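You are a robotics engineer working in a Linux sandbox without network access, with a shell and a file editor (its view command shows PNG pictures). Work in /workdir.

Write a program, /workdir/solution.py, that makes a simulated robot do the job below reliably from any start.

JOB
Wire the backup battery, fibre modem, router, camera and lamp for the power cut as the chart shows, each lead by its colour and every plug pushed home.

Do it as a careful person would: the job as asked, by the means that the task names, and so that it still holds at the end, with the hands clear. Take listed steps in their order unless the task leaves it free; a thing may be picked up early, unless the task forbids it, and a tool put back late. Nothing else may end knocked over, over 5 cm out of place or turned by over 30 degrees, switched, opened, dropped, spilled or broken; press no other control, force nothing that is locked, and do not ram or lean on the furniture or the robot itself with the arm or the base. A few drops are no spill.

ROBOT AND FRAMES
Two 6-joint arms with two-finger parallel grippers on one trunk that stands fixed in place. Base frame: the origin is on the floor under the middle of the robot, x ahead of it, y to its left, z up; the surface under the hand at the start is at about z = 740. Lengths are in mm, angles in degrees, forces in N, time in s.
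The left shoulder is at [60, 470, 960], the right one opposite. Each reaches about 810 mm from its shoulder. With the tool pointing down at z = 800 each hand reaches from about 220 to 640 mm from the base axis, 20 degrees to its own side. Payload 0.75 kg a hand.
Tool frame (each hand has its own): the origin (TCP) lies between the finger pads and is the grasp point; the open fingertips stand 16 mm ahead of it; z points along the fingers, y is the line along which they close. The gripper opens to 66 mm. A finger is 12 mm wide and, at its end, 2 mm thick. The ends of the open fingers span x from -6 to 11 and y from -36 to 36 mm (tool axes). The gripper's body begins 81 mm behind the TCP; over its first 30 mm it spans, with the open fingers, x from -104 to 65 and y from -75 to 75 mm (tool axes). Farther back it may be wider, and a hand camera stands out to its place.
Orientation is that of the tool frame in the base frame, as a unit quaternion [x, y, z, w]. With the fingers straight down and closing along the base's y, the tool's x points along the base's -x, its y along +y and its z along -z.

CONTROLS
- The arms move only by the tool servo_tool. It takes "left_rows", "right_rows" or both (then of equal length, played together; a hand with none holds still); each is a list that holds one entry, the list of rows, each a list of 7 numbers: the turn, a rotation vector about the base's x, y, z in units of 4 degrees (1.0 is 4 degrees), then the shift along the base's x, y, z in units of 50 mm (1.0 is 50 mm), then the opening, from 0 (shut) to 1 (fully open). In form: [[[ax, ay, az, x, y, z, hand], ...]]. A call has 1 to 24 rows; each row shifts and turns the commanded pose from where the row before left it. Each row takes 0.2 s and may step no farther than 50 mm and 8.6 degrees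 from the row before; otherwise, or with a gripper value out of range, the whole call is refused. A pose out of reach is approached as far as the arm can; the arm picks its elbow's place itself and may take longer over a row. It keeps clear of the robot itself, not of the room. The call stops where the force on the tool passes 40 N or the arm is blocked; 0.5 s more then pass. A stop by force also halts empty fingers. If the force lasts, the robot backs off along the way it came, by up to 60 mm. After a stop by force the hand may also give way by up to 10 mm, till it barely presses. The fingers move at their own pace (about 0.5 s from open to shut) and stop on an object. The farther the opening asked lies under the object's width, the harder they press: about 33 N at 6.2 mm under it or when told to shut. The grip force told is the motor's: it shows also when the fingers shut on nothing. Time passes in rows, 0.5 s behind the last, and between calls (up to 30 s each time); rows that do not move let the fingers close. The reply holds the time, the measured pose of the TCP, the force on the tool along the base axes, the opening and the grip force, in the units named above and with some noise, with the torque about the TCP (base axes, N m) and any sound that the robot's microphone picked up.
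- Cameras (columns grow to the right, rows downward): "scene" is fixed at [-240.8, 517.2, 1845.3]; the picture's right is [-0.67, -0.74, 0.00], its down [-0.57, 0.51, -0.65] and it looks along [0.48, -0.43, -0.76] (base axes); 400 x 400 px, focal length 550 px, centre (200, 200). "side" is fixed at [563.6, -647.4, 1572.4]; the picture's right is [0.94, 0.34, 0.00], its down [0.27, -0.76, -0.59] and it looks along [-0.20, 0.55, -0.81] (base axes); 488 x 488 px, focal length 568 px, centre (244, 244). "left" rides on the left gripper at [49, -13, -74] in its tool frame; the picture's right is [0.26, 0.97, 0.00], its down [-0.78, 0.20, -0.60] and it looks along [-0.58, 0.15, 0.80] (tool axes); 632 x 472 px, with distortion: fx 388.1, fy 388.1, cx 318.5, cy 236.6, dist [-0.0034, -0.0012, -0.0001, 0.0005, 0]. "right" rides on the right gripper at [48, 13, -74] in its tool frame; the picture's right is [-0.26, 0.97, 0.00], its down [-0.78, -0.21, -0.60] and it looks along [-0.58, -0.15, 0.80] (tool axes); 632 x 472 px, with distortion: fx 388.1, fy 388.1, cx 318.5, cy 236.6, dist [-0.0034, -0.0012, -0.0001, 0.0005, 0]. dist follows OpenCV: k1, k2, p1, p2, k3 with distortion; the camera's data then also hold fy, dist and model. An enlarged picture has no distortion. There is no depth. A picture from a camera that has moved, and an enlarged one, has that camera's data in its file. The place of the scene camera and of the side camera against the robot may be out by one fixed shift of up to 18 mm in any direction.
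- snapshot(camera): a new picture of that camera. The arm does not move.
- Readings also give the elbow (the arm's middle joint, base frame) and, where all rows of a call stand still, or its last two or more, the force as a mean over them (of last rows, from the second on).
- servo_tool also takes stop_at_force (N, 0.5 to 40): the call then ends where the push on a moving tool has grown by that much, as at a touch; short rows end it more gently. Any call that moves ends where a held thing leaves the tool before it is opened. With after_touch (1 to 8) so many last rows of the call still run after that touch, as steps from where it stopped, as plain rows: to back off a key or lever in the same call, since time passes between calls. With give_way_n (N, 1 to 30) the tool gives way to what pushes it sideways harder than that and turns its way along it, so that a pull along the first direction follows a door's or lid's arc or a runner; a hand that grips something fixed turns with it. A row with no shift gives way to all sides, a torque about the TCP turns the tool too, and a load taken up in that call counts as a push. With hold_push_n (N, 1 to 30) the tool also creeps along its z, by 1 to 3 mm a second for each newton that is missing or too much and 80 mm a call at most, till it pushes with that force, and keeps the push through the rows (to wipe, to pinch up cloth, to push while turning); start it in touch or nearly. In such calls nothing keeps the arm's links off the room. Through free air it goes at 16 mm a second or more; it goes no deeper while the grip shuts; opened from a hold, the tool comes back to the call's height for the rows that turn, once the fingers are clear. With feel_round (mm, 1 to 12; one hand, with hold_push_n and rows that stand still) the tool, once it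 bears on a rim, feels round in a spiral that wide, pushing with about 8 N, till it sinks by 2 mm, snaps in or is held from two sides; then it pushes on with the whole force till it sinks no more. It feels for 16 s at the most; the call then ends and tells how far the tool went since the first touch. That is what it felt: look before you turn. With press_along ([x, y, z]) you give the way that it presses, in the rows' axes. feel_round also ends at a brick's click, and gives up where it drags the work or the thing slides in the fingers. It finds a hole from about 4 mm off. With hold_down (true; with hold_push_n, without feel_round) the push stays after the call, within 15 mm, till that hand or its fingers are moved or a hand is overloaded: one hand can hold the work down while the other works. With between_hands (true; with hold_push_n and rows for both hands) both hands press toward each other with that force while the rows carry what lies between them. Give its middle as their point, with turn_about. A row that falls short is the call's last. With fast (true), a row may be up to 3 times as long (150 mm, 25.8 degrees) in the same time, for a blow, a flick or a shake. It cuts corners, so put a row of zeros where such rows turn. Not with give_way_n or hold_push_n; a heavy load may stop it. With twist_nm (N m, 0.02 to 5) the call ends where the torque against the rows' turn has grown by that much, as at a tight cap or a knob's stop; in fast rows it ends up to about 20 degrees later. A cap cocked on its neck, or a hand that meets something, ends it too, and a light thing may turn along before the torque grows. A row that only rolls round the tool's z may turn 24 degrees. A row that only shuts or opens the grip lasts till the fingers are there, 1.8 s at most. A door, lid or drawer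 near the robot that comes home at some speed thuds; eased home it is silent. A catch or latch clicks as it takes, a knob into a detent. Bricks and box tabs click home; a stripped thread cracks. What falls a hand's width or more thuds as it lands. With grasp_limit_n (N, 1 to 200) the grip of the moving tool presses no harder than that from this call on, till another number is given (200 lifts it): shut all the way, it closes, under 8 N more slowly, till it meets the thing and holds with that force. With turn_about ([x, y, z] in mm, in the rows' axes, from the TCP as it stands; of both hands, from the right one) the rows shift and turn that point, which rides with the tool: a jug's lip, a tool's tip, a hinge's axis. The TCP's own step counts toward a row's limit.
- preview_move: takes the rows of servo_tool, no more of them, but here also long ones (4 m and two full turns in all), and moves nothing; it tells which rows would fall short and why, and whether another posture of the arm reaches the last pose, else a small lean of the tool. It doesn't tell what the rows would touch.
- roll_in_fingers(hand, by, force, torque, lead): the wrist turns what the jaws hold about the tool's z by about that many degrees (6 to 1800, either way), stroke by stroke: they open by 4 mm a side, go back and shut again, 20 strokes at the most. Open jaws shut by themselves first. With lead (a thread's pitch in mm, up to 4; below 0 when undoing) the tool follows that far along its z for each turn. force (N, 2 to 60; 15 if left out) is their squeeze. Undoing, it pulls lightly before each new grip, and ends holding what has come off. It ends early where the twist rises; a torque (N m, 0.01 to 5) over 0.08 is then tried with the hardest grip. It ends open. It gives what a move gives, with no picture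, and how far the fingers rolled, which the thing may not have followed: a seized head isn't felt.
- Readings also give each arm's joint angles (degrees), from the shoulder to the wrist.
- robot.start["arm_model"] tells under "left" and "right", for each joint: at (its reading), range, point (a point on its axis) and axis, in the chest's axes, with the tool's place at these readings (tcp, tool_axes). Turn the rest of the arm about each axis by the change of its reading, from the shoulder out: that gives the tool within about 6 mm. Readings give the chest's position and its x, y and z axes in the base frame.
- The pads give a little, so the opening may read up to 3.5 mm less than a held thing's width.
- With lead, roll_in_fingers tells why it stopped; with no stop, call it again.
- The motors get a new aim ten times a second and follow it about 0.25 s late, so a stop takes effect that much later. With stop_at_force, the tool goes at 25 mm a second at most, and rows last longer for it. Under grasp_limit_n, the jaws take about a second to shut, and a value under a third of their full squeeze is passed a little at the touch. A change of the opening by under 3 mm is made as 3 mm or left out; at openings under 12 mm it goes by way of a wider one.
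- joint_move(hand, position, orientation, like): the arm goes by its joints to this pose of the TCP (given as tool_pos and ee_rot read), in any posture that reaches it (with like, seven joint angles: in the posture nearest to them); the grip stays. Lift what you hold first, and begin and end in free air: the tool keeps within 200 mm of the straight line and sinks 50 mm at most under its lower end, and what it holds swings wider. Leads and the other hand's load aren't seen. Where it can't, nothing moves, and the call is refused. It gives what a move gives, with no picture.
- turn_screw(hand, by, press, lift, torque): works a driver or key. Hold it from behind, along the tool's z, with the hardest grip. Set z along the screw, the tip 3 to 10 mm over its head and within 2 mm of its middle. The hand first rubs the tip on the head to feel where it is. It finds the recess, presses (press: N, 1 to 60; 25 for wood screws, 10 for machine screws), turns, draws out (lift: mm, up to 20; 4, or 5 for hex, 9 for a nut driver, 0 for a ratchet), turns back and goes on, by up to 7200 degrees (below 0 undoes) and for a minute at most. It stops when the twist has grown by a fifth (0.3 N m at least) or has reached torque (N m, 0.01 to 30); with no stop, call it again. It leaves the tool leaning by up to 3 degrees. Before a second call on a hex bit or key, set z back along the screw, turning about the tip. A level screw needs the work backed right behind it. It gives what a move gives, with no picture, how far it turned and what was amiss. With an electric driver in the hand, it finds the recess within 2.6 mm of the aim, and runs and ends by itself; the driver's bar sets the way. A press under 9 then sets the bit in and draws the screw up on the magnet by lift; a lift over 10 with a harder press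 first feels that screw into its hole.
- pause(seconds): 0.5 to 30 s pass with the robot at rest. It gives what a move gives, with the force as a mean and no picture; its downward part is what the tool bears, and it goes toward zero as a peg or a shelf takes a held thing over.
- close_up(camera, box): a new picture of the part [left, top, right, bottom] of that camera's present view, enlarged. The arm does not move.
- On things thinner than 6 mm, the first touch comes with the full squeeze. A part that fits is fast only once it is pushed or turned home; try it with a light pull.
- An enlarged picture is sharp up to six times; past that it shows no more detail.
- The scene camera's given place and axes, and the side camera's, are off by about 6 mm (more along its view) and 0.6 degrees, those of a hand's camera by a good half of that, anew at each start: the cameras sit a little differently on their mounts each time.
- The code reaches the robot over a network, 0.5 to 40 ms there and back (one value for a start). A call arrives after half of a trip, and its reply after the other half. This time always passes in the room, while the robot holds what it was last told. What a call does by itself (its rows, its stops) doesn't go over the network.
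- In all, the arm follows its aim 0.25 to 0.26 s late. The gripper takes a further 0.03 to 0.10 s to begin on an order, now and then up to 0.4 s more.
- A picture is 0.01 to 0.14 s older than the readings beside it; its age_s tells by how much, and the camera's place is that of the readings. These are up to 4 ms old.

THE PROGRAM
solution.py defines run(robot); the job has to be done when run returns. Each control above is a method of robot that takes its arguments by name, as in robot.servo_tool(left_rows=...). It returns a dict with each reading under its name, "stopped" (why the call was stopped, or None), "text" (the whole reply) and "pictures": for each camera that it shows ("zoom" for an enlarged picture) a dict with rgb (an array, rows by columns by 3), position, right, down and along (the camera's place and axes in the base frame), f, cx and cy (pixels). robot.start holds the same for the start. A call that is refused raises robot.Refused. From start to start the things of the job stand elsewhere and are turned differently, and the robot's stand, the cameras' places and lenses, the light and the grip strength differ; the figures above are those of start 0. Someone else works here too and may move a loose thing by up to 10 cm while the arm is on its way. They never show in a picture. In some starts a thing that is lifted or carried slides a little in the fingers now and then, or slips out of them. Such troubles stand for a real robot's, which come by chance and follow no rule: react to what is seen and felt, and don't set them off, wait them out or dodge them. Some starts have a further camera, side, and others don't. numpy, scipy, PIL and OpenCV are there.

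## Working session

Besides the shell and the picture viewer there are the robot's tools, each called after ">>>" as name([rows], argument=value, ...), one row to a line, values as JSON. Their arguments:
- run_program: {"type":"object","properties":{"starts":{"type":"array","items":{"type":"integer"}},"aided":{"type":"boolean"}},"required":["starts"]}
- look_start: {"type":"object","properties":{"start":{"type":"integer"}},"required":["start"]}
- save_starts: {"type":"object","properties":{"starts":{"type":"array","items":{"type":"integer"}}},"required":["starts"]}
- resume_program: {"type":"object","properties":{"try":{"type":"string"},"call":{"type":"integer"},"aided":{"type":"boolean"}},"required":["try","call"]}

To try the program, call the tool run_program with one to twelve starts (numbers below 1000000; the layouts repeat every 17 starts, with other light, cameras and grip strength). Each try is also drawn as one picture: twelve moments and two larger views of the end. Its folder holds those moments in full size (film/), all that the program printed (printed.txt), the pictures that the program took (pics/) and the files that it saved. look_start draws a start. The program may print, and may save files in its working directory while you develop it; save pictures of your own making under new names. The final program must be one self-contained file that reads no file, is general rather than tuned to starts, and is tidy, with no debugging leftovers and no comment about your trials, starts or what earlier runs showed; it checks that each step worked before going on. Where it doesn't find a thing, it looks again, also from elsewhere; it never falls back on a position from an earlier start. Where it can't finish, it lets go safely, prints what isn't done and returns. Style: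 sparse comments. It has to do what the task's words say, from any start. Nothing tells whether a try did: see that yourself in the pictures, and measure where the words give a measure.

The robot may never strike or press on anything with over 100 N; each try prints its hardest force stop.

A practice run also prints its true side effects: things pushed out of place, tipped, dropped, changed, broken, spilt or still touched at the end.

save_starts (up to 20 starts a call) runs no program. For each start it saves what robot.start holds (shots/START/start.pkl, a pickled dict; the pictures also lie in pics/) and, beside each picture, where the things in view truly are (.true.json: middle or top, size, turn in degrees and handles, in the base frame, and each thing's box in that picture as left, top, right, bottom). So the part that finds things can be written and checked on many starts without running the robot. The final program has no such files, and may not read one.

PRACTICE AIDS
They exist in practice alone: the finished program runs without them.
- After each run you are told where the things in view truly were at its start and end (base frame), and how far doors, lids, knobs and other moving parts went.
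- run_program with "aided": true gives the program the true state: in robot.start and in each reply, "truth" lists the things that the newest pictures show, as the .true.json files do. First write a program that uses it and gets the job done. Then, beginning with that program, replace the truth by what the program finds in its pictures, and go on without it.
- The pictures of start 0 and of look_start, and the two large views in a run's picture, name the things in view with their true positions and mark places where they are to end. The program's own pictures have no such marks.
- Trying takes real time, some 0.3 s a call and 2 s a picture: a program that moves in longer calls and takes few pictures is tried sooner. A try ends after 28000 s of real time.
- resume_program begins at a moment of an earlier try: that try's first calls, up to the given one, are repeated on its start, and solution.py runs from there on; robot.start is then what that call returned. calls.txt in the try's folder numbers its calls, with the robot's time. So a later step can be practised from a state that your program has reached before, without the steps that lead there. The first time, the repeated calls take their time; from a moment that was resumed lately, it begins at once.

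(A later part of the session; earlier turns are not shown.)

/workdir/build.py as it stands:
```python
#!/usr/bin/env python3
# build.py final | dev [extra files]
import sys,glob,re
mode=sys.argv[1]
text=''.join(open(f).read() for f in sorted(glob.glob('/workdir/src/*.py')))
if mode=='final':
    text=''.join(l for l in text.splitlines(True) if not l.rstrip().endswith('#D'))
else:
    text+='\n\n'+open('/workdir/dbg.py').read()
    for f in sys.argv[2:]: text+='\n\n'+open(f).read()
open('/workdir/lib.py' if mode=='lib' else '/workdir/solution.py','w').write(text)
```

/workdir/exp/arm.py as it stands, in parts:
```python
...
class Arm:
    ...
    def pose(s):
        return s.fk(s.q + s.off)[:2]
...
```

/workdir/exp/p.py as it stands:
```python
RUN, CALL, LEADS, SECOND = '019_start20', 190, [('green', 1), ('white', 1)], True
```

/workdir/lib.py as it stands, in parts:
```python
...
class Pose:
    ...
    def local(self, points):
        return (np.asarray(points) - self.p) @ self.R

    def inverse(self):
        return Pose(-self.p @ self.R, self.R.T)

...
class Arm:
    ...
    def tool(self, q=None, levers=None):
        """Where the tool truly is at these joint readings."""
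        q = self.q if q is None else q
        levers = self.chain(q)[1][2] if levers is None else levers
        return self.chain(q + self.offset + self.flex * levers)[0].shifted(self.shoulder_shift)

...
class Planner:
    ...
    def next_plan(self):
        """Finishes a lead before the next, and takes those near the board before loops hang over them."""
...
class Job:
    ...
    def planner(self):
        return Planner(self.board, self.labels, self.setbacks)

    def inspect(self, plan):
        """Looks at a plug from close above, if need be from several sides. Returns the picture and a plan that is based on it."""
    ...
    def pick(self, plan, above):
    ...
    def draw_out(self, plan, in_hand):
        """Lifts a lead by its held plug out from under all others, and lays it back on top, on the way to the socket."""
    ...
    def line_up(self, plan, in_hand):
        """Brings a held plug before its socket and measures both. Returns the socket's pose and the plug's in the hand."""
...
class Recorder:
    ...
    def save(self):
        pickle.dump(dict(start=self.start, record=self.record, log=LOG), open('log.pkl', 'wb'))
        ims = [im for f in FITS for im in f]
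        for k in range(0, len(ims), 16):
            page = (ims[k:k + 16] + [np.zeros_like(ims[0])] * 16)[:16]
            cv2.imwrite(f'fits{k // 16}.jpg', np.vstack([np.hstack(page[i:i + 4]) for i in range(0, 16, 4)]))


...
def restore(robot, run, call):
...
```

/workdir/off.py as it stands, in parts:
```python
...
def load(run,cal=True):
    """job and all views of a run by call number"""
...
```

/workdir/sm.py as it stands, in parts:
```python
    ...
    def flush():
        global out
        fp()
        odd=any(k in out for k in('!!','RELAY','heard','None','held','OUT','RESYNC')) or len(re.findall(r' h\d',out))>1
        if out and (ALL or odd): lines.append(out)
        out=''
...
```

View /workdir/v/a.png

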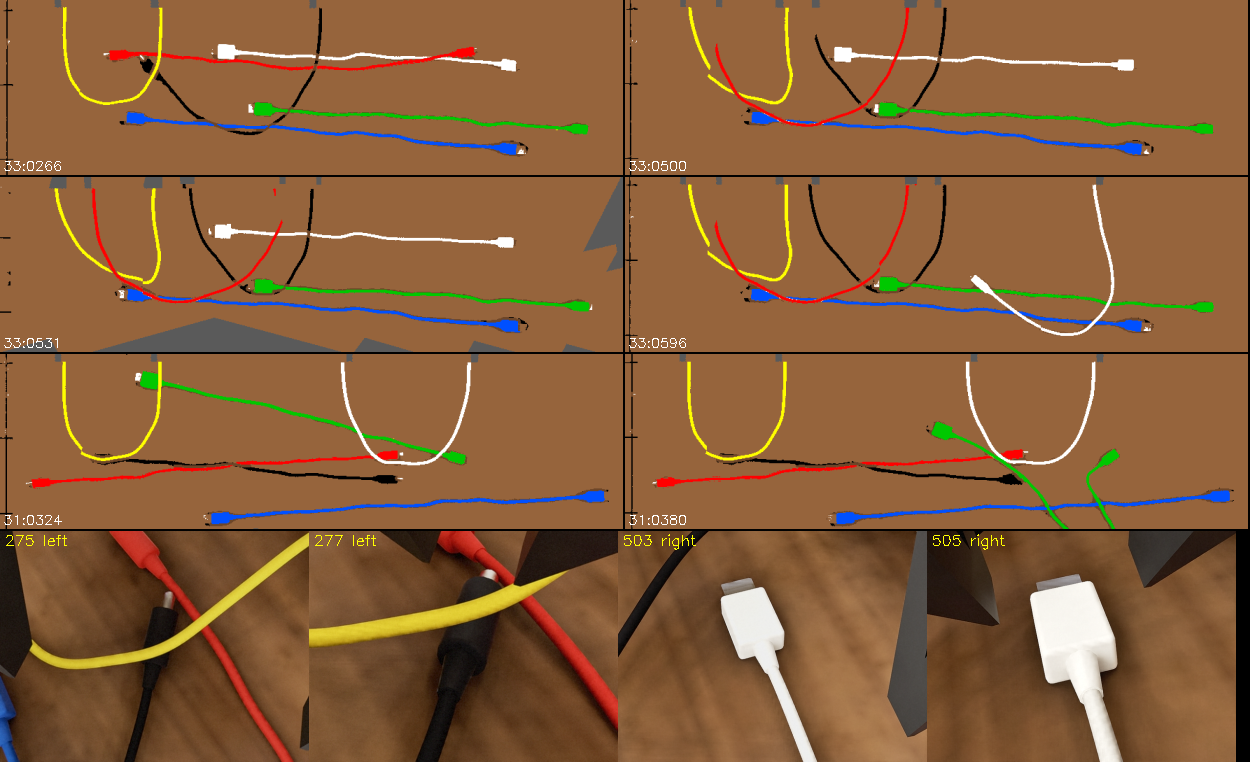

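```bash
cd /workdir && cat exp/lift.py | head -50; grep -n "CHECKPOINT\|^PLAN" runs/021_start26/dbg.txt | cut -c1-90 | sed -n '28,36p'; grep -n "CHECKPOINT\|^PLAN" runs/021_start24/dbg.txt | cut -c1-90 | sed -n '7,24p'
```

```text
def carry_pose(job, arm, in_hand, point, yaw, pitch, inward):
    options = [(abs(dx) / 12 + dy / 12 + abs(dyaw) / 5 + abs(dp) / 10, Pose(np.add(point, [dx, dy * inward, 0]), heading(yaw + dyaw, pitch + dp)))
               for dx in (0, 30, -30) for dy in range(0, 330, 30) for dyaw in (0, -15, 15, -30, 30, -45, 45, -70, 70, -90, 90) for dp in (0, -20, 20, -40, 40)]
    for cost, plug in sorted(options, key=lambda o: o[0]):
        tool = job.board.pose @ plug @ in_hand.inverse()
        if arm.slack(tool) > 8 and clearance(job.board, tool, 20) > 15:
            print('carry', point, yaw, pitch, '->', plug.p, round(plug.yaw), round(np.degrees(np.arcsin(plug.R[2, 0]))))
            return tool


def run(robot):
    import traceback
    robot = Recorder(robot); sys.stdout = open('dbg.txt', 'w', buffering=1)
    try:
        job, _ = restore(robot, RUN, CALL)
        for colour, end in LEADS:
            pl = job.planner()
            plug, socket = [(p, s) for p, s in pl.pairs() if p.colour == colour][end]
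            other = [s for s in SOCKETS if s.colour == colour and s != socket][0]
            plan = pl.direct(plug, socket, job.arms); arm = plan.arm; eye = job.arms[arm is job.arms[0]]
            above, plan = job.inspect(plan); job.plan = plan
            eye.move(Pose([330, 400 * eye.sign, 1010], hand_axes(-90 * eye.sign, 48)))
            in_hand = job.pick(plan, above)
            s = np.sign(place_of(socket) - place_of(other)); full = LEAD_LENGTHS[colour] + 55
            x0, y0, _ = job.board.pose.local(plug.pose.p)
            def go(point, yaw, pitch, step=20):
                tool = carry_pose(job, arm, in_hand, point, yaw, pitch, arm.sign)
                arm.move(tool, step=step); print('F', arm.force, np.degrees(arm.command - arm.q)); eye.look()
                return job.board.pose.local(tool(in_hand.p))
            go([min(x0, -120), y0 + 20 * s, 200], 70 * s, 20)
            go([-170, y0, full - 60], 55 * s, 45)
            go([-170, y0, full + 55], 55 * s, 60)
            top = go([-185, place_of(other) - 40 * s, full + 55], 60 * s, 60)
            robot.pause(seconds=2); eye.look()
            go([-180, top[1] + 25 * s, full - 5], 60 * s, 60, 12)
            go([-160, top[1] + .5 * full * s, .75 * full], 60 * s, 35, 15)
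            go([-120, top[1] + .7 * full * s, .45 * full], 50 * s, 15, 15)
            job.travel(arm, gate_pose(arm, job.board.mouth(socket), in_hand), step=20); eye.look()
            job.park(eye); job.active = arm
            job.plug_in(plan, in_hand)
            job.survey((0, 0)); checkpoint(job)
            if SECOND:
                job.next_plug(); job.survey((0, 0)); checkpoint(job)
    except Exception:
        print(traceback.format_exc())
    finally:
        robot.save(); sys.stdout.flush()
380:CHECKPOINT 629
399:CHECKPOINT 673
407:PLAN 677 Socket(device='LAMP', label='5V', y=0, kind='usb-c', colour='green') 8 right 
425:CHECKPOINT 717
433:PLAN 720 Socket(device='LAMP', label='5V', y=0, kind='usb-c', colour='green') 14 right
441:CHECKPOINT 736
454:CHECKPOINT 774
461:PLAN 776 Socket(device='FIBRE', label='9V', y=-23, kind='barrel', colour='red') 3 left
476:CHECKPOINT 798
83:CHECKPOINT 199
95:PLAN 202 Socket(device='FIBRE', label='9V', y=-23, kind='barrel', colour='red') 2 left 
110:CHECKPOINT 223
124:CHECKPOINT 262
135:PLAN 264 Socket(device='BACKUP', label='9V', y=69, kind='barrel', colour='red') 13 rig
143:CHECKPOINT 280
156:CHECKPOINT 318
166:PLAN 321 Socket(device='BACKUP', label='12V', y=23, kind='barrel', colour='black') 3 r
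181:CHECKPOINT 342
195:CHECKPOINT 381
205:PLAN 383 Socket(device='ROUTER', label='12V', y=0, kind='barrel', colour='black') 3 le
213:CHECKPOINT 399
229:CHECKPOINT 440
238:PLAN 442 Socket(device='BACKUP', label='USB A', y=-23, kind='usb-a', colour='white') 9
263:CHECKPOINT 467
276:CHECKPOINT 488
290:CHECKPOINT 536
299:PLAN 539 Socket(device='BACKUP', label='USB A', y=-23, kind='usb-a', colour='white') 8
```

```bash
cd /workdir && cat > exp/trace.py <<'E'
def run(robot):
    import traceback
    robot = Recorder(robot); sys.stdout = open('dbg.txt', 'w', buffering=1)
    try:
        job, _ = restore(robot, RUN, CALL)
        job.plan = job.planner().next_plan()
        above, plan = job.inspect(job.plan); job.plan = plan; arm = plan.arm
        in_hand = job.pick(plan, above)
        follow = arm.follow; shots = []
        def traced(path):
            size = 4 if len(shots) >= 3 else 99
            for k in range(0, len(path) - 1, size):
                follow(path[k:k + size + 1])
                r = robot.close_up(camera='scene', box=BOX); shots.append(1)
                P = [job.board.pose.local(t.get('middle', t.get('top'))).round() for t in r['truth'] if plan.plug.colour + ' plug' in t['name']] if len(shots) > 1 else r['truth'][:2]
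                tail = job.board.pose.inverse() @ arm.tool() @ in_hand
                print('T', robot.calls, 'hand', tail([-50, 0, 0]).round(), round(tail.yaw), P)
        arm.follow = traced
        job.draw_out(plan, in_hand)
        job.line_up(plan, in_hand)
    except Exception:
        print(traceback.format_exc())
    finally:
        robot.save(); sys.stdout.flush()
E
echo "RUN, CALL, BOX = '021_start24', 318, [40, 60, 300, 320]" > exp/p.py; ./build.py dev exp/trace.py exp/p.py; python3 - <<'E'
import json,glob
f=sorted(glob.glob('/workdir/shots/*/pics/*scene.true.json'))[0]; d=json.load(open(f)); print(d if isinstance(d,dict) else d[:2])
E
```

```text
{'time_s': 0.0, 'things': [{'name': 'yellow lead', 'centre': [422.0, 44.0, 743.0], 'corners': [[399.0, 206.0, 746.0], [399.0, 206.0, 746.0], [456.0, -115.0, 746.0], [456.0, -115.0, 746.0]], 'top_z': 746.0, 'box': [108, 200, 194, 284]}, {'name': 'yellow plug', 'centre': [397.0, 228.0, 746.0], 'size': [14.0, 12.0, 47.0], 'yaw': 7.0, 'tilt': 90, 'foot_top_z': [740.0, 752.0], 'box': [100, 283, 109, 296]}, {'name': 'yellow plug', 'centre': [463.0, -135.0, 746.0], 'size': [14.0, 12.0, 47.0], 'yaw': -160.0, 'tilt': 90, 'foot_top_z': [740.0, 752.0], 'box': [193, 188, 204, 202]}, {'name': 'white lead', 'centre': [426.0, -112.0, 743.0], 'corners': [[404.0, 69.0, 745.0], [404.0, 69.0, 745.0], [451.0, -292.0, 744.0], [451.0, -292.0, 744.0]], 'top_z': 745.0, 'box': [153, 169, 243, 251]}, {'name': 'white plug', 'centre': [401.0, 89.0, 745.0], 'size': [17.0, 10.0, 43.0], 'yaw': 8.0, 'tilt': 90, 'foot_top_z': [740.0, 750.0], 'box': [139, 250, 153, 263]}, {'name': 'white plug', 'centre': [454.0, -309.0, 744.0], 'size': [13.0, 9.0, 38.0], 'yaw': -171.0, 'tilt': 90, 'foot_top_z': [740.0, 749.0], 'box': [242, 161, 252, 170]}, {'name':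 'black lead', 'centre': [361.0, -13.0, 743.0], 'corners': [[347.0, 170.0, 746.0], [347.0, 170.0, 746.0], [370.0, -197.0, 746.0], [370.0, -197.0, 746.0]], 'top_z': 746.0, 'box': [134, 203, 239, 289]}, {'name': 'black plug', 'centre': [346.0, 189.0, 746.0], 'size': [12.0, 12.0, 44.0], 'yaw': 4.0, 'tilt': 90, 'foot_top_z': [739.0, 753.0], 'box': [120, 288, 135, 302]}, {'name': 'black plug', 'centre': [372.0, -216.0, 746.0], 'size': [12.0, 12.0, 44.0], 'yaw': -176.0, 'tilt': 90, 'foot_top_z': [739.0, 753.0], 'box': [238, 194, 250, 204]}, {'name': 'green lead', 'centre': [321.0, -222.0, 743.0], 'corners': [[322.0, -16.0, 745.0], [322.0, -16.0, 745.0], [318.0, -429.0, 744.0], [318.0, -429.0, 744.0]], 'top_z': 745.0, 'box': [201, 171, 312, 252]}, {'name': 'green plug', 'centre': [322.0, 4.0, 745.0], 'size': [17.0, 10.0, 43.0], 'yaw': 0.0, 'tilt': 90, 'foot_top_z': [740.0, 750.0], 'box': [186, 251, 202, 263]}, {'name': 'green plug', 'centre': [318.0, -447.0, 744.0], 'size': [13.0, 9.0, 38.0], 'yaw': 180.0, 'tilt': 90, 'foot_top_z': [740.0, 749.0], 'box': [311, 164, 322, 172]}, {'name': 'red lead', 'centre': [286.0, 9.0, 743.0], 'corners': [[280.0, 238.0, 746.0], [280.0, 238.0, 746.0], [273.0, -219.0, 746.0], [273.0, -219.0, 746.0]], 'top_z': 746.0, 'box': [129, 220, 272, 327]}, {'name': 'red plug', 'centre': [280.0, 257.0, 746.0], 'size': [12.0, 12.0, 44.0], 'yaw': 1.0, 'tilt': 90, 'foot_top_z': [739.0, 753.0], 'box': [113, 326, 129, 340]}, {'name': 'red plug', 'centre': [269.0, -238.0, 746.0], 'size': [12.0, 12.0, 44.0], 'yaw': 169.0, 'tilt': 90, 'foot_top_z': [739.0, 753.0], 'box': [272, 213, 286, 221]}, {'name': 'blue lead', 'centre': [299.0, -136.0, 743.0], 'corners': [[306.0, 112.0, 746.0], [289.0, -384.0, 746.0], [289.0, -384.0, 746.0], [306.0, 112.0, 746.0]], 'top_z': 746.0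, 'box': [165, 184, 310, 286]}]}
```

>>> resume_program(try="021_start24", call=318, aided=true)

```text
start 24: the program ran to its end; ended at 565 s after 18 calls; force stops 0; side effects: wj black lead b is still touched; picture: runs/022_start24/film.png
truly, at the start (base frame, mm): yellow lead middle [419.0, 41.0, 743.0]; yellow plug middle [415.0, 225.0, 746.0], turned 1.0 degrees; yellow plug middle [422.0, -144.0, 746.0], turned -179.0 degrees; white lead middle [334.0, -65.0, 745.0]; white plug middle [383.0, 131.0, 745.0], turned -16.0 degrees; white plug middle [285.0, -258.0, 744.0], turned 167.0 degrees; black lead middle [347.0, 25.0, 745.0]; black plug middle [333.0, 227.0, 746.0], turned 4.0 degrees; black plug middle [361.0, -178.0, 746.0], turned -176.0 degrees; green lead middle [335.0, -205.0, 743.0]; green plug middle [312.0, 16.0, 745.0], turned -6.0 degrees; green plug middle [327.0, -423.0, 744.0], turned 165.0 degrees; red lead middle [377.0, -74.0, 743.0]; red plug middle [322.0, 167.0, 746.0], turned 8.0 degrees; red plug middle [427.0, -318.0, 746.0], turned -167.0 degrees; blue lead middle [266.0, -74.0, 743.0]
truly, at the end (base frame, mm): yellow lead middle [386.0, 229.0, 760.0]; yellow plug middle [479.0, 298.0, 780.0], turned -90.0 degrees; yellow plug middle [479.0, 161.0, 780.0], turned -89.0 degrees; white lead middle [329.0, -59.0, 744.0]; white plug middle [384.0, 135.0, 745.0], turned -16.0 degrees; white plug middle [286.0, -254.0, 744.0], turned 170.0 degrees; black lead middle [319.0, -115.0, 893.0]; black plug middle [338.0, 16.0, 751.0], turned -12.0 degrees; black plug middle [347.0, -212.0, 1062.0], turned -174.0 degrees; green lead middle [335.0, -204.0, 743.0]; green plug middle [310.0, 18.0, 745.0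], turned -1.0 degrees; green plug middle [327.0, -423.0, 744.0], turned 164.0 degrees; red lead middle [365.0, 120.0, 758.0]; red plug middle [478.0, 252.0, 780.0], turned -90.0 degrees; red plug middle [478.0, -16.0, 780.0], turned -91.0 degrees; blue lead middle [266.0, -74.0, 743.0]
```

```bash
cd /workdir && sed -i "s/job.board.pose.local(t.get('middle', t.get('top'))).round()/(*job.board.pose.local(t['centre']).round().astype(int).tolist(), t['yaw'], t.get('tilt'))/; s/ if len(shots) > 1 else r\['truth'\]\[:2\]//" exp/trace.py && ./build.py dev exp/trace.py exp/p.py
```

```text
(no output)
```

>>> resume_program(try="021_start24", call=318, aided=true)

```text
start 24: the program ran to its end; ended at 597 s after 56 calls; force stops 0; side effects: wj black lead b is still touched; picture: runs/023_start24/film.png
truly, at the start (base frame, mm): yellow lead middle [419.0, 41.0, 743.0]; yellow plug middle [415.0, 225.0, 746.0], turned 1.0 degrees; yellow plug middle [422.0, -144.0, 746.0], turned -179.0 degrees; white lead middle [334.0, -65.0, 745.0]; white plug middle [383.0, 131.0, 745.0], turned -16.0 degrees; white plug middle [285.0, -258.0, 744.0], turned 167.0 degrees; black lead middle [347.0, 25.0, 745.0]; black plug middle [333.0, 227.0, 746.0], turned 4.0 degrees; black plug middle [361.0, -178.0, 746.0], turned -176.0 degrees; green lead middle [335.0, -205.0, 743.0]; green plug middle [312.0, 16.0, 745.0], turned -6.0 degrees; green plug middle [327.0, -423.0, 744.0], turned 165.0 degrees; red lead middle [377.0, -74.0, 743.0]; red plug middle [322.0, 167.0, 746.0], turned 8.0 degrees; red plug middle [427.0, -318.0, 746.0], turned -167.0 degrees; blue lead middle [266.0, -74.0, 743.0]
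truly, at the end (base frame, mm): yellow lead middle [386.0, 229.0, 760.0]; yellow plug middle [479.0, 298.0, 780.0], turned -90.0 degrees; yellow plug middle [479.0, 161.0, 780.0], turned -89.0 degrees; white lead middle [334.0, -61.0, 744.0]; white plug middle [384.0, 135.0, 745.0], turned -16.0 degrees; white plug middle [286.0, -254.0, 744.0], turned 169.0 degrees; black lead middle [292.0, -39.0, 773.0]; black plug middle [389.0, 21.0, 748.0], turned -74.0 degrees; black plug middle [403.0, -45.0, 798.0], turned -87.0 degrees; green lead middle [335.0, -205.0, 743.0]; green plug middle [310.0, 17.0, 745.0], turned -1.0 degrees; green plug middle [327.0, -424.0, 744.0], turned 164.0 degrees; red lead middle [366.0, 118.0, 756.0]; red plug middle [478.0, 252.0, 780.0], turned -90.0 degrees; red plug middle [478.0, -16.0, 780.0], turned -91.0 degrees; blue lead middle [266.0, -74.0, 743.0]
```

```bash
cd /workdir && grep "^T \|dangle\|Error" runs/023_start24/dbg.txt | cut -c1-140
```

```text
   dangle [-161. -148.  170.] -72 20 (0, 0, 0, 0)
T 334 hand [-160. -148.  172.] -71 [(-135, 162, 6, -10.0, 90), (-148, -179, 185, -176.0, 105)]
   dangle [-161. -148.  297.] -54 45 (0, 0, 0, 0)
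T 336 hand [-158. -147.  296.] -53 [(-152, 65, 11, -13.0, 66), (-141, -165, 322, -175.0, 130)]
   dangle [-161. -148.  432.] -54 60 (0, 0, 15, 0)
T 338 hand [-160. -148.  431.] -38 [(-178, -192, 69, 10.0, 13), (-145, -156, 464, -167.0, 145)]
   dangle [-80.  98. 432.] -60 60 (0, 30, 45, 20)
T 340 hand [-137.  -91.  429.] -33 [(-166, -128, 65, 16.0, 11), (-125, -97, 463, -161.0, 150)]
T 342 hand [-121.  -39.  431.] -29 [(-150, -77, 67, 21.0, 11), (-111, -43, 467, -157.0, 155)]
T 344 hand [-100.   14.  430.] -23 [(-130, -23, 65, 26.0, 10), (-92, 13, 467, -152.0, 160)]
T 346 hand [-82.  62. 430.] -16 [(-110, 27, 64, 31.0, 9), (-78, 63, 467, -148.0, 165)]
T 348 hand [-80.  69. 431.] -15 [(-100, 51, 63, 32.0, 6), (-76, 70, 468, -147.0, 165)]
   dangle [-88.  51. 379.] -60 60 (0, 0, 45, 0)
T 351 hand [-86.  55. 384.] -14 [(-98, 70, 21, 31.0, 15), (-73, 54, 417, -145.0, 150)]
T 353 hand [-89.  49. 379.] -15 [(-101, 69, 21, 32.0, 21), (-73, 47, 411, -143.0, 145)]
   dangle [-152.  -82.  294.] -60 35 (0, 0, 0, -20)
T 355 hand [-112.   11.  355.] -32 [(-107, 64, 17, 28.0, 43), (-91, 0, 384, -150.0, 133)]
T 357 hand [-129.  -25.  330.] -44 [(-109, 61, 14, 18.0, 55), (-107, -44, 351, -155.0, 120)]
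T 359 hand [-145.  -64.  309.] -55 [(-109, 61, 14, 18.0, 55), (-126, -90, 323, -160.0, 107)]
T 361 hand [-153.  -83.  295.] -60 [(-109, 61, 14, 18.0, 55), (-135, -111, 306, -160.0, 100)]
   dangle [-167. -115.  170.] -60 15 (0, 0, 0, 0)
T 363 hand [-160.  -99.  245.] -61 [(-109, 61, 14, 18.0, 56), (-142, -128, 255, -160.0, 100)]
T 365 hand [-163. -110.  199.] -60 [(-109, 61, 14, 18.0, 56), (-145, -139, 209, -160.0, 100)]
T 367 hand [-168. -116.  173.] -60 [(-109, 61, 14, 19.0, 56), (-149, -145, 183, -160.0, 100)]
T 369 hand [-155.  -64.  132.] -36 [(-101, 67, 8, -67.0, 82), (-124, -84, 138, -130.0, 94)]
T 371 hand [-139.  -24.   84.] -12 [(-101, 67, 8, -67.0, 82), (-101, -30, 86, -101.0, 88)]
T 373 hand [-124.   -2.   58.] 0 [(-100, 66, 8, -74.0, 83), (-85, 0, 59, -87.0, 86)]
```

```bash
cd /workdir && wc -l src/*.py && cat build.py ed.py exp/full.py && cat src/a_base.py src/b_arm.py
```

```text
  126 src/a_base.py
  268 src/b_arm.py
  146 src/c_board.py
   57 src/d_space.py
  197 src/e_table.py
  224 src/f_plan.py
  423 src/g_job.py
 1441 total
#!/usr/bin/env python3
# build.py final | dev [extra files]
import sys,glob,re
mode=sys.argv[1]
text=''.join(open(f).read() for f in sorted(glob.glob('/workdir/src/*.py')))
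if mode=='final':
    text=''.join(l for l in text.splitlines(True) if not l.rstrip().endswith('#D'))
else:
    text+='\n\n'+open('/workdir/dbg.py').read()
    for f in sys.argv[2:]: text+='\n\n'+open(f).read()
open('/workdir/lib.py' if mode=='lib' else '/workdir/solution.py','w').write(text)
def sub(f,a,b):
    t=open(f).read(); assert t.count(a)==1,(f,a,t.count(a)); open(f,'w').write(t.replace(a,b))
def cut(f,a,b,new):
    t=open(f).read(); i=t.index(a); j=t.index(b,i) if b else len(t); open(f,'w').write(t[:i]+new+t[j:])
A,B,C,D,E,F,G=[f'/workdir/src/{n}.py' for n in 'a_base b_arm c_board d_space e_table f_plan g_job'.split()]
plain_run = run


def run(robot):
    import traceback
    robot = Recorder(robot); t = time.time()
    sys.stdout = open('dbg.txt', 'w', buffering=1)
    try:
        plain_run(robot)
    except Exception:
        print(traceback.format_exc())
    finally:
        print('time', time.time() - t, robot.calls); robot.save(); sys.stdout.flush()


plain_calibrate = Job.calibrate


def calibrate_and_chart(job, arm):
    plain_calibrate(job, arm)
    if arm.side == 'left':
        job.travel(arm, Pose([300, 130, 930], hand_axes(-10, 25)))
        cv2.imwrite('chart.png', arm.zoom(job.board.pose([[150, -150, 130], [150, 150, 330], [150, 150, 130], [150, -150, 330]])).rgb[..., ::-1])


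Job.calibrate = calibrate_and_chart
"""Wires the backup battery, fibre modem, router, camera and lamp as the chart shows.

Lengths are in mm. Board frame: the origin is on the table under the middle of the
devices' front faces, x leads into the sockets, y runs left along the board, z is up.
"""
import itertools
from collections import namedtuple

import cv2
import numpy as np
from scipy.optimize import least_squares, minimize
from scipy.spatial.transform import Rotation

UP = np.array([0., 0., 1.])
NOMINAL_TABLE = 740.
SOCKET_HEIGHT = 40.

# y of the middle, width, depth, height, and the grey of the case and of its lettering
Device = namedtuple('Device', 'y width depth height shade ink')
DEVICES = {
    'FIBRE': Device(318, 100, 80, 68, .95, 0),
    'ROUTER': Device(158, 155, 100, 68, .12, 1),
    'BACKUP': Device(-42, 195, 105, 91, .55, 1),
    'CAMERA': Device(-217, 94, 75, 68, .95, 0),
    'LAMP': Device(-335, 70, 70, 68, .75, 0),
}
Socket = namedtuple('Socket', 'device label y kind colour')
SOCKETS = [
    Socket('FIBRE', 'LAN', 23, 'network', 'yellow'),
    Socket('FIBRE', '9V', -23, 'barrel', 'red'),
    Socket('ROUTER', 'WAN', 46, 'network', 'yellow'),
    Socket('ROUTER', '12V', 0, 'barrel', 'black'),
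    Socket('ROUTER', 'LAN', -46, 'network', 'blue'),
    Socket('BACKUP', '9V', 69, 'barrel', 'red'),
    Socket('BACKUP', '12V', 23, 'barrel', 'black'),
    Socket('BACKUP', 'USB A', -23, 'usb-a', 'white'),
    Socket('BACKUP', 'USB B', -69, 'usb-a', 'green'),
    Socket('CAMERA', 'LAN', 23, 'network', 'blue'),
    Socket('CAMERA', '5V', -23, 'usb-c', 'white'),
    Socket('LAMP', '5V', 0, 'usb-c', 'green'),
]
# body and metal tip as length, width, height; the socket's mouth as width, height
Kind = namedtuple('Kind', 'body tip mouth round')
KINDS = {
    'network': Kind((23, 14, 12), (14, 11.7, 8), (12.7, 9), False),
    'barrel': Kind((24, 12, 12), (10, 5.5, 5.5), (6.5, 6.5), True),
    'usb-a': Kind((23, 17, 10), (10, 12, 4.5), (13, 5.5), False),
    'usb-c': Kind((21, 13, 9), (7, 8.3, 2.6), (9.3, 3.6), False),
}
LEAD_LENGTHS = {'yellow': 326, 'red': 457, 'black': 367, 'blue': 496, 'white': 361, 'green': 413}


def place_of(socket):
    return DEVICES[socket.device].y + socket.y


def mate_of(socket):
    return next(other for other in SOCKETS if other.colour == socket.colour and other != socket)


class Trouble(Exception):
    """A step did not work."""


def turn(vector):
    return Rotation.from_rotvec(vector).as_matrix()


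def turn_between(start, end):
    return Rotation.from_matrix(end @ start.T).as_rotvec()


def turn_about(axis, angle):
    x, y, z = axis
    cross = np.array([[0, -z, y], [z, 0, -x], [-y, x, 0]])
    return np.eye(3) + np.sin(angle) * cross + (1 - np.cos(angle)) * cross @ cross


def angle_about(axis, a, b):
    return np.arctan2(np.linalg.det([axis, a, b]), a @ b - (axis @ a) * (axis @ b))


def heading(yaw, pitch=0., roll=0.):
    """Axes whose x points toward yaw, raised by pitch, and rolled about the level line (degrees)."""
    yaw, pitch, roll = np.radians([yaw, pitch, roll])
    return turn_about(UP, yaw) @ turn_about((1, 0, 0), roll) @ turn_about((0, 1, 0), -pitch)


def hand_axes(yaw, pitch, roll=0.):
    """Fingers down, then raised toward yaw by pitch; the camera looks toward yaw."""
    return heading(yaw, pitch, roll) * [-1, 1, -1]


def unit(vector):
    return np.asarray(vector) / np.linalg.norm(vector)


class Pose:
    def __init__(self, p, R):
        self.p, self.R = np.asarray(p, float), R

    def __matmul__(self, other):
        return Pose(self(other.p), self.R @ other.R)

    def __call__(self, points):
        return np.asarray(points) @ self.R.T + self.p

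    def local(self, points):
        return (np.asarray(points) - self.p) @ self.R

    def inverse(self):
        return Pose(-self.p @ self.R, self.R.T)

    def shifted(self, step):
        return Pose(self.p + step, self.R)

    def varied(self, change):
        """Shifted along and turned about its own axes (mm, degrees)."""
        return self @ Pose(change[:3], turn(np.radians(change[3:])))

    def toward(self, other, share):
        return Pose(self.p + share * (other.p - self.p), turn(share * turn_between(self.R, other.R)) @ self.R)

    @property
    def yaw(self):
        return np.degrees(np.arctan2(self.R[1, 0], self.R[0, 0]))


JOINTS = [0, 1, 3, 4, 5, 6]
FRICTION = np.radians([.25, .55, .4, .15, .08, .3])
STIFFNESS = np.array([64., 280, 260, 45, 120, 10])
USUAL_SAG, SAG_SPREAD = np.radians([[0, .6, -.9, 0, 0, 0], [1, 1.8, 3.5, 2.7, 2.5, 3.3]])
FULL_OPENING = 66.
MOST_LAG = 68.
# how large the errors tend to be: joint offsets, joint flex under weight, the camera's shift and turn, the shoulder's shift
ARM_ERRORS = np.r_[[3.] * 6, [.001, .3, .3, .5, .5, .001], [6.] * 3, [.4] * 3, [1.5] * 3]


class Arm:
    """One arm, commanded in joint space so that offsets, sag and friction can be made up for."""

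    def __init__(self, robot, side):
        self.robot, self.side = robot, side
        self.sign = 1 if side == 'left' else -1
        start = robot.start
        model, chest = start['arm_model'][side], np.array(start['chest position'])
        self.zero = np.radians(model['at'])[JOINTS]
        self.limits = np.radians(model['range'])[JOINTS]
        self.points = np.array(model['point'])[JOINTS] + chest
        self.axes = np.array([unit(model['axis'][j]) for j in JOINTS])
        self.tool_zero = Pose(model['tcp'] + chest, Rotation.from_matrix(np.array(model['tool_axes']).T).as_matrix())
        self.heard_pop = False
        self.read(start)
        picture = start['pictures'][side]
        axes = Rotation.from_matrix(np.transpose([picture[name] for name in ('right', 'down', 'along')])).as_matrix()
        self.rated_mount = self.chain(self.q)[0].inverse() @ Pose(picture['position'], axes)
        self.lens, self.picture_size = lens_of(picture), np.array(picture['rgb'].shape[1::-1])
        self.set_errors(np.zeros(len(ARM_ERRORS)))
        self.command, self.sag, self.opening = self.q.copy(), np.zeros(6), min(self.width, FULL_OPENING)
        self.load = np.zeros((0, 3))

    def set_errors(self, errors):
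        self.errors, self.offset, self.flex = errors, np.radians(errors[:6]), np.radians(errors[6:12]) / 300
        self.mount, self.shoulder_shift = self.rated_mount.varied(errors[12:18]), errors[18:]

    def chain(self, q):
        """The tool's pose and Jacobian."""
        R, t, axes, points = np.eye(3), np.zeros(3), [], []
        for axis, point, angle in zip(self.axes, self.points, q - self.zero):
            axes.append(R @ axis)
            points.append(R @ point + t)
            R = R @ turn_about(axis, angle)
            t = points[-1] - R @ point
        tool = Pose(t, R) @ self.tool_zero
        return tool, np.vstack([np.cross(axes, tool.p - points).T, np.transpose(axes)])

    def solve(self, pose):
        """Joint readings that put the tool at a pose, with the wrist bent the usual way; None if out of reach."""
        a, (shoulder, elbow, wrist) = self.axes, self.points[[1, 2, 4]]
        reach = pose(self.tool_zero.local(wrist)) - shoulder - self.shoulder_shift
        upper, fore, fingers = shoulder - elbow, wrist - elbow, self.tool_zero.R[:, 2]
        cosine = (upper @ upper + fore @ fore - reach @ reach) / (2 * np.linalg.norm(upper) * np.linalg.norm(fore))
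        if abs(cosine) > .995:
            return None
        bend, along = angle_about(a[2], upper, fore), a[3] * np.sign(a[3] @ fore)
        t0 = angle_about(a[0], wrist - shoulder, reach)
        t2 = np.sign(bend) * np.arccos(cosine) - bend
        t1 = angle_about(a[1], turn_about(a[2], t2) @ fore - upper, turn_about(a[0], -t0) @ reach)
        rest = (turn_about(a[0], t0) @ turn_about(a[1], t1) @ turn_about(a[2], t2)).T @ pose.R @ self.tool_zero.R.T
        tilt = angle_about(a[4], along, fingers)
        t4 = np.sign(tilt) * np.arccos(np.clip(along @ rest @ fingers, -1, 1)) - tilt
        t3 = angle_about(a[3], turn_about(a[4], t4) @ fingers, rest @ fingers)
        t5 = angle_about(a[5], a[4], (turn_about(a[3], t3) @ turn_about(a[4], t4)).T @ rest @ a[4])
        return (self.zero + [t0, t1, t2, t3, t4, t5] - self.offset + np.pi) % (2 * np.pi) - np.pi

    def slack(self, pose):
        """How many degrees a pose keeps from the joints' limits and from a straight elbow or wrist."""
        q = self.solve(pose)
        if q is None:
            return -90.
        room = np.degrees(np.minimum(q - self.limits[:, 0], self.limits[:, 1] - q))
        q = np.degrees(q)
        return min(room.min() - 2, 146 - q[2], q[2] - 20, q[4] - 6, 150 - abs(q[3]))

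    def read(self, reply):
        q = np.radians(reply[self.side + '_joint angles'])[JOINTS]
        tool, jacobian = self.chain(q)
        told = Rotation.from_quat(reply[self.side + '_ee_rot']).as_matrix()
        weight = np.repeat([1 / .08, 1 / .0007], 3)
        miss = np.r_[reply[self.side + '_tool_pos'] - tool.p, turn_between(tool.R, told)] * weight
        self.q = q + np.linalg.lstsq(np.vstack([jacobian * weight[:, None], np.eye(6) / .001]), np.r_[miss, np.zeros(6)])[0]
        sounds = reply.get('text', '').partition('heard:')[2]
        self.force = np.array(reply[self.side + '_wrist_force'])
        self.width, self.heard_snap = reply[self.side + '_gripper_width'], 'snap' in sounds
        self.heard_pop |= 'pop' in sounds

    def tool(self, q=None, levers=None):
        """Where the tool truly is at these joint readings."""
        q = self.q if q is None else q
        levers = self.chain(q)[1][2] if levers is None else levers
        return self.chain(q + self.offset + self.flex * levers)[0].shifted(self.shoulder_shift)

    def joints_for(self, pose):
        q = self.solve(pose)
        if q is None:
            raise Trouble('a pose is out of reach')
        tool, jacobian = self.tool(q), self.chain(q + self.offset)[1]
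        return q + np.linalg.lstsq(jacobian, np.r_[pose.p - tool.p, turn_between(tool.R, pose.R)], rcond=1e-5)[0]

    def between(self, start, end, step):
        """Joint angles after start up to end, in steps that fit a row."""
        a, b = self.chain(start)[0], self.chain(end)[0]
        count = int(1 + max(np.linalg.norm(b.p - a.p) / step, np.degrees(np.abs(end - start).sum()) / 16,
                            np.degrees(np.linalg.norm(turn_between(a.R, b.R))) / 6.5))
        return [start + (end - start) * k / count for k in range(1, count + 1)]

    def route(self, poses, step=35., q=None):
        """A joint path along straight lines through the poses; awkward stretches are bridged by the joints."""
        path = [self.q if q is None else q]
        start = self.tool(path[0])
        for pose in poses:
            count = int(1 + max(np.linalg.norm(pose.p - start.p) / step, np.linalg.norm(turn_between(start.R, pose.R)) / .11))
            on_the_way = [start.toward(pose, k / count) for k in range(1, count)]
            for stop in [stop for stop in on_the_way if self.slack(stop) > 0] + [pose]:
                path += self.between(path[-1], self.joints_for(stop), step * 1.2)
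            start = pose
        return path

    def send(self, commands):
        """Plays joint commands as rows; raises Trouble if the arm was held up."""
        commands = [q for a, b in zip([self.command] + commands, commands) for q in self.between(a, b, 45)]
        for first in range(0, len(commands), 24):
            batch = commands[first:first + 24]
            poses = [self.chain(q)[0] for q in [self.command] + batch]
            rows = np.array([[*np.degrees(turn_between(a.R, b.R)) / 4, *(b.p - a.p) / 50, self.opening / FULL_OPENING]
                             for a, b in zip(poses, poses[1:])])
            reply = self.robot.servo_tool(**{self.side + '_rows': [rows.round(9).tolist()]})
            self.read(reply)
            self.command = batch[-1]
            note(self, reply)  #D
            if reply['stopped'] or 'out of reach' in reply['text']:
                self.sag = USUAL_SAG + np.clip(self.sag - USUAL_SAG, -SAG_SPREAD / 3, SAG_SPREAD / 3)
                self.command = self.q + self.sag
                raise Trouble(f'the {self.side} arm was held up: {reply["stopped"] or "out of reach"}')

    def move(self, *poses, step=35.):
        self.follow(self.route(poses, step))

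    def follow(self, path):
        """Leads each joint by its friction the way it turns, and learns how far it sags."""
        lead, commands = self.command - self.q - self.sag, []
        for before, q in zip(path, path[1:]):
            way = np.sign(q - before) * (np.abs(q - before) > FRICTION * .05)
            lead = np.where(way, way * FRICTION, lead)
            commands.append(q + self.sag + lead)
        if len(commands) == 1:
            commands.insert(0, (self.command + commands[0]) / 2)
        self.send(commands + commands[-1:])
        moved = (self.q - path[0]) * np.sign(lead) > np.radians([.05, .05, .05, .15, .15, .2])
        self.sag = np.where(moved | (np.abs(self.q - path[0]) > .02), self.command - self.q - lead, self.sag)

    def resync(self):
        """In free air with an empty hand, a lag that no sag explains is an error in the record of the command."""
        excess = self.sag - USUAL_SAG
        if (abs(excess) > 1.3 * SAG_SPREAD).any():
            print('   resync', np.degrees(excess))  #D
            self.command, self.sag = self.command - excess, USUAL_SAG.copy()

    def nudge(self, step):
        """Shifts the command without turning it; the arm follows turns only in coarse steps."""
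        goal, q = self.chain(self.command)[0].shifted(step), self.command
        for _ in range(4):
            tool, jacobian = self.chain(q)
            q = q + np.linalg.solve(jacobian, np.r_[goal.p - tool.p, turn_between(tool.R, goal.R)])
        self.send([q, q])

    def glide(self, point, target, direction, distances):
        """Steers a point on the tool along a line, stopping at these distances from a target. Returns how far off the line it ends."""
        for distance in distances:
            error = target - self.tool()(point)
            ahead = error @ direction
            self.nudge(direction * np.clip(ahead - distance, .3, 2.2 + .6 * max(distance, 0)) + .7 * (error - ahead * direction))
        return np.linalg.norm(np.cross(target - self.tool()(point), direction))

    def bend(self, point, direction, force, capped=True):
        """How far to command the joints beyond their place to press along a direction through a point on the tool.
        What the soft first joint cannot give is made up by a slight side load."""
        tool, jacobian = self.chain(self.q + self.offset)
        levers = jacobian[:3].T + np.cross(jacobian[3:].T, tool.R @ point)
        straight, sideways = (levers @ way / 1000 / STIFFNESS for way in (direction * force, np.cross(UP, direction)))
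        most = MOST_LAG / max(np.linalg.norm(levers[0]), 610) if capped else np.inf
        return straight - sideways * (straight[0] - np.clip(straight[0], -most, most)) / sideways[0]

    def grip(self, opening):
        self.opening = min(opening, FULL_OPENING)
        self.send([self.command] * 3)

    def look(self):
        return View(self, self.robot.snapshot(camera=self.side)['pictures'][self.side])

    def zoom(self, points):
        """An enlarged picture that holds the points."""
        size = self.picture_size
        pixels = project(self.lens, (self.tool() @ self.mount).local(points))
        share = np.clip((np.ptp(pixels, axis=0) / size).max(), 1 / 6, 1)
        corner = np.clip((pixels.min(0) + pixels.max(0) - share * size) / 2, 0, (1 - share) * size)
        box = np.r_[corner, corner + share * size].round(1).tolist()
        return View(self, self.robot.close_up(camera=self.side, box=box)['pictures']['zoom'])

    def aim(self, target, distance, axes, row=0.):
        """The tool pose from which the camera sees the target; row is its angle above the picture's middle."""
        ray = self.mount.R @ unit([0, np.tan(np.radians(row)), 1])
        return Pose(target - axes @ (self.mount.p + ray * distance), axes)


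FINGER_OUTLINE = np.array([(-1.3, 0, 15.6), (8.4, 0, 15.6), (-1.3, 1.4, 15.6), (8.4, 1.4, 15.6), (-27, 6.5, -58), (-27, 20, -58),
                           (23, 2.5, -58), (23, 34.5, -58), (0, 30, -72)])
Lens = namedtuple('Lens', 'focal centre dist')


def lens_of(picture):
    return Lens(np.array([picture['f'], picture.get('fy', picture['f'])]),
                np.array([picture['cx'], picture['cy']]) - .5, np.array(picture.get('dist', np.zeros(5))))


def project(lens, points):
    k1, k2, p1, p2, k3 = lens.dist
    depth = np.maximum(points[..., 2], 1)
    x, y = points[..., 0] / depth, points[..., 1] / depth
    r2 = np.minimum(x * x + y * y, 3)
    gain = 1 + r2 * (k1 + r2 * (k2 + r2 * k3))
    bent = np.stack([x * gain + 2 * p1 * x * y + p2 * (r2 + 2 * x * x), y * gain + 2 * p2 * x * y + p1 * (r2 + 2 * y * y)], -1)
    return bent * lens.focal + lens.centre


def like_wood(rgb):
    red, green, blue = np.moveaxis(rgb + 8., -1, 0)
    return (red > 1.3 * green) & (red < 2.3 * green) & (green > 1.25 * blue)


class View:
    """A hand camera's picture with the joint readings that it was taken at."""

    def __init__(self, arm, picture):
        self.arm, self.q, self.rgb = arm, arm.q.copy(), np.ascontiguousarray(picture['rgb'])
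        self.lens, self.width, self.levers = lens_of(picture), arm.width, arm.chain(self.q)[1][2]
        self.grey = cv2.cvtColor(self.rgb, cv2.COLOR_RGB2GRAY).astype(np.float32)
        self.wood = np.median(np.r_[self.rgb[like_wood(self.rgb), 0], 80.])
        self.call = getattr(arm.robot, 'calls', 0)  #D
        self.update()

    def update(self):
        self.tool = self.arm.tool(self.q, self.levers)
        self.camera = self.tool @ self.arm.mount

    def pixels(self, points):
        return project(self.lens, self.camera.local(points))

    def sample(self, image, points, outside=0):
        where = self.pixels(points).astype(np.float32)
        return cv2.remap(image, where, None, cv2.INTER_LINEAR, borderValue=outside)

    def scale(self, point, direction):
        """Pixels per mm along a direction."""
        return np.linalg.norm(self.pixels(point + direction) - self.pixels(point))

    def finger_mask(self, margin, sides=(1, -1)):
        """The pixels that the fingers cover, with a margin in mm; side 1 is the finger next to the camera."""
        mask = np.zeros(self.grey.shape, np.uint8)
        for side in sides:
            finger = (FINGER_OUTLINE[:, None] + corners((-margin, margin) * 3) + [0, self.width / 2, 0]).reshape(-1, 3)
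            pixels = project(self.lens._replace(dist=np.zeros(5)), self.arm.mount.local(finger * [1, -side * self.arm.sign, 1]))
            cv2.fillConvexPoly(mask, cv2.convexHull(pixels.round().astype(np.int32)), 1)
        return mask
```

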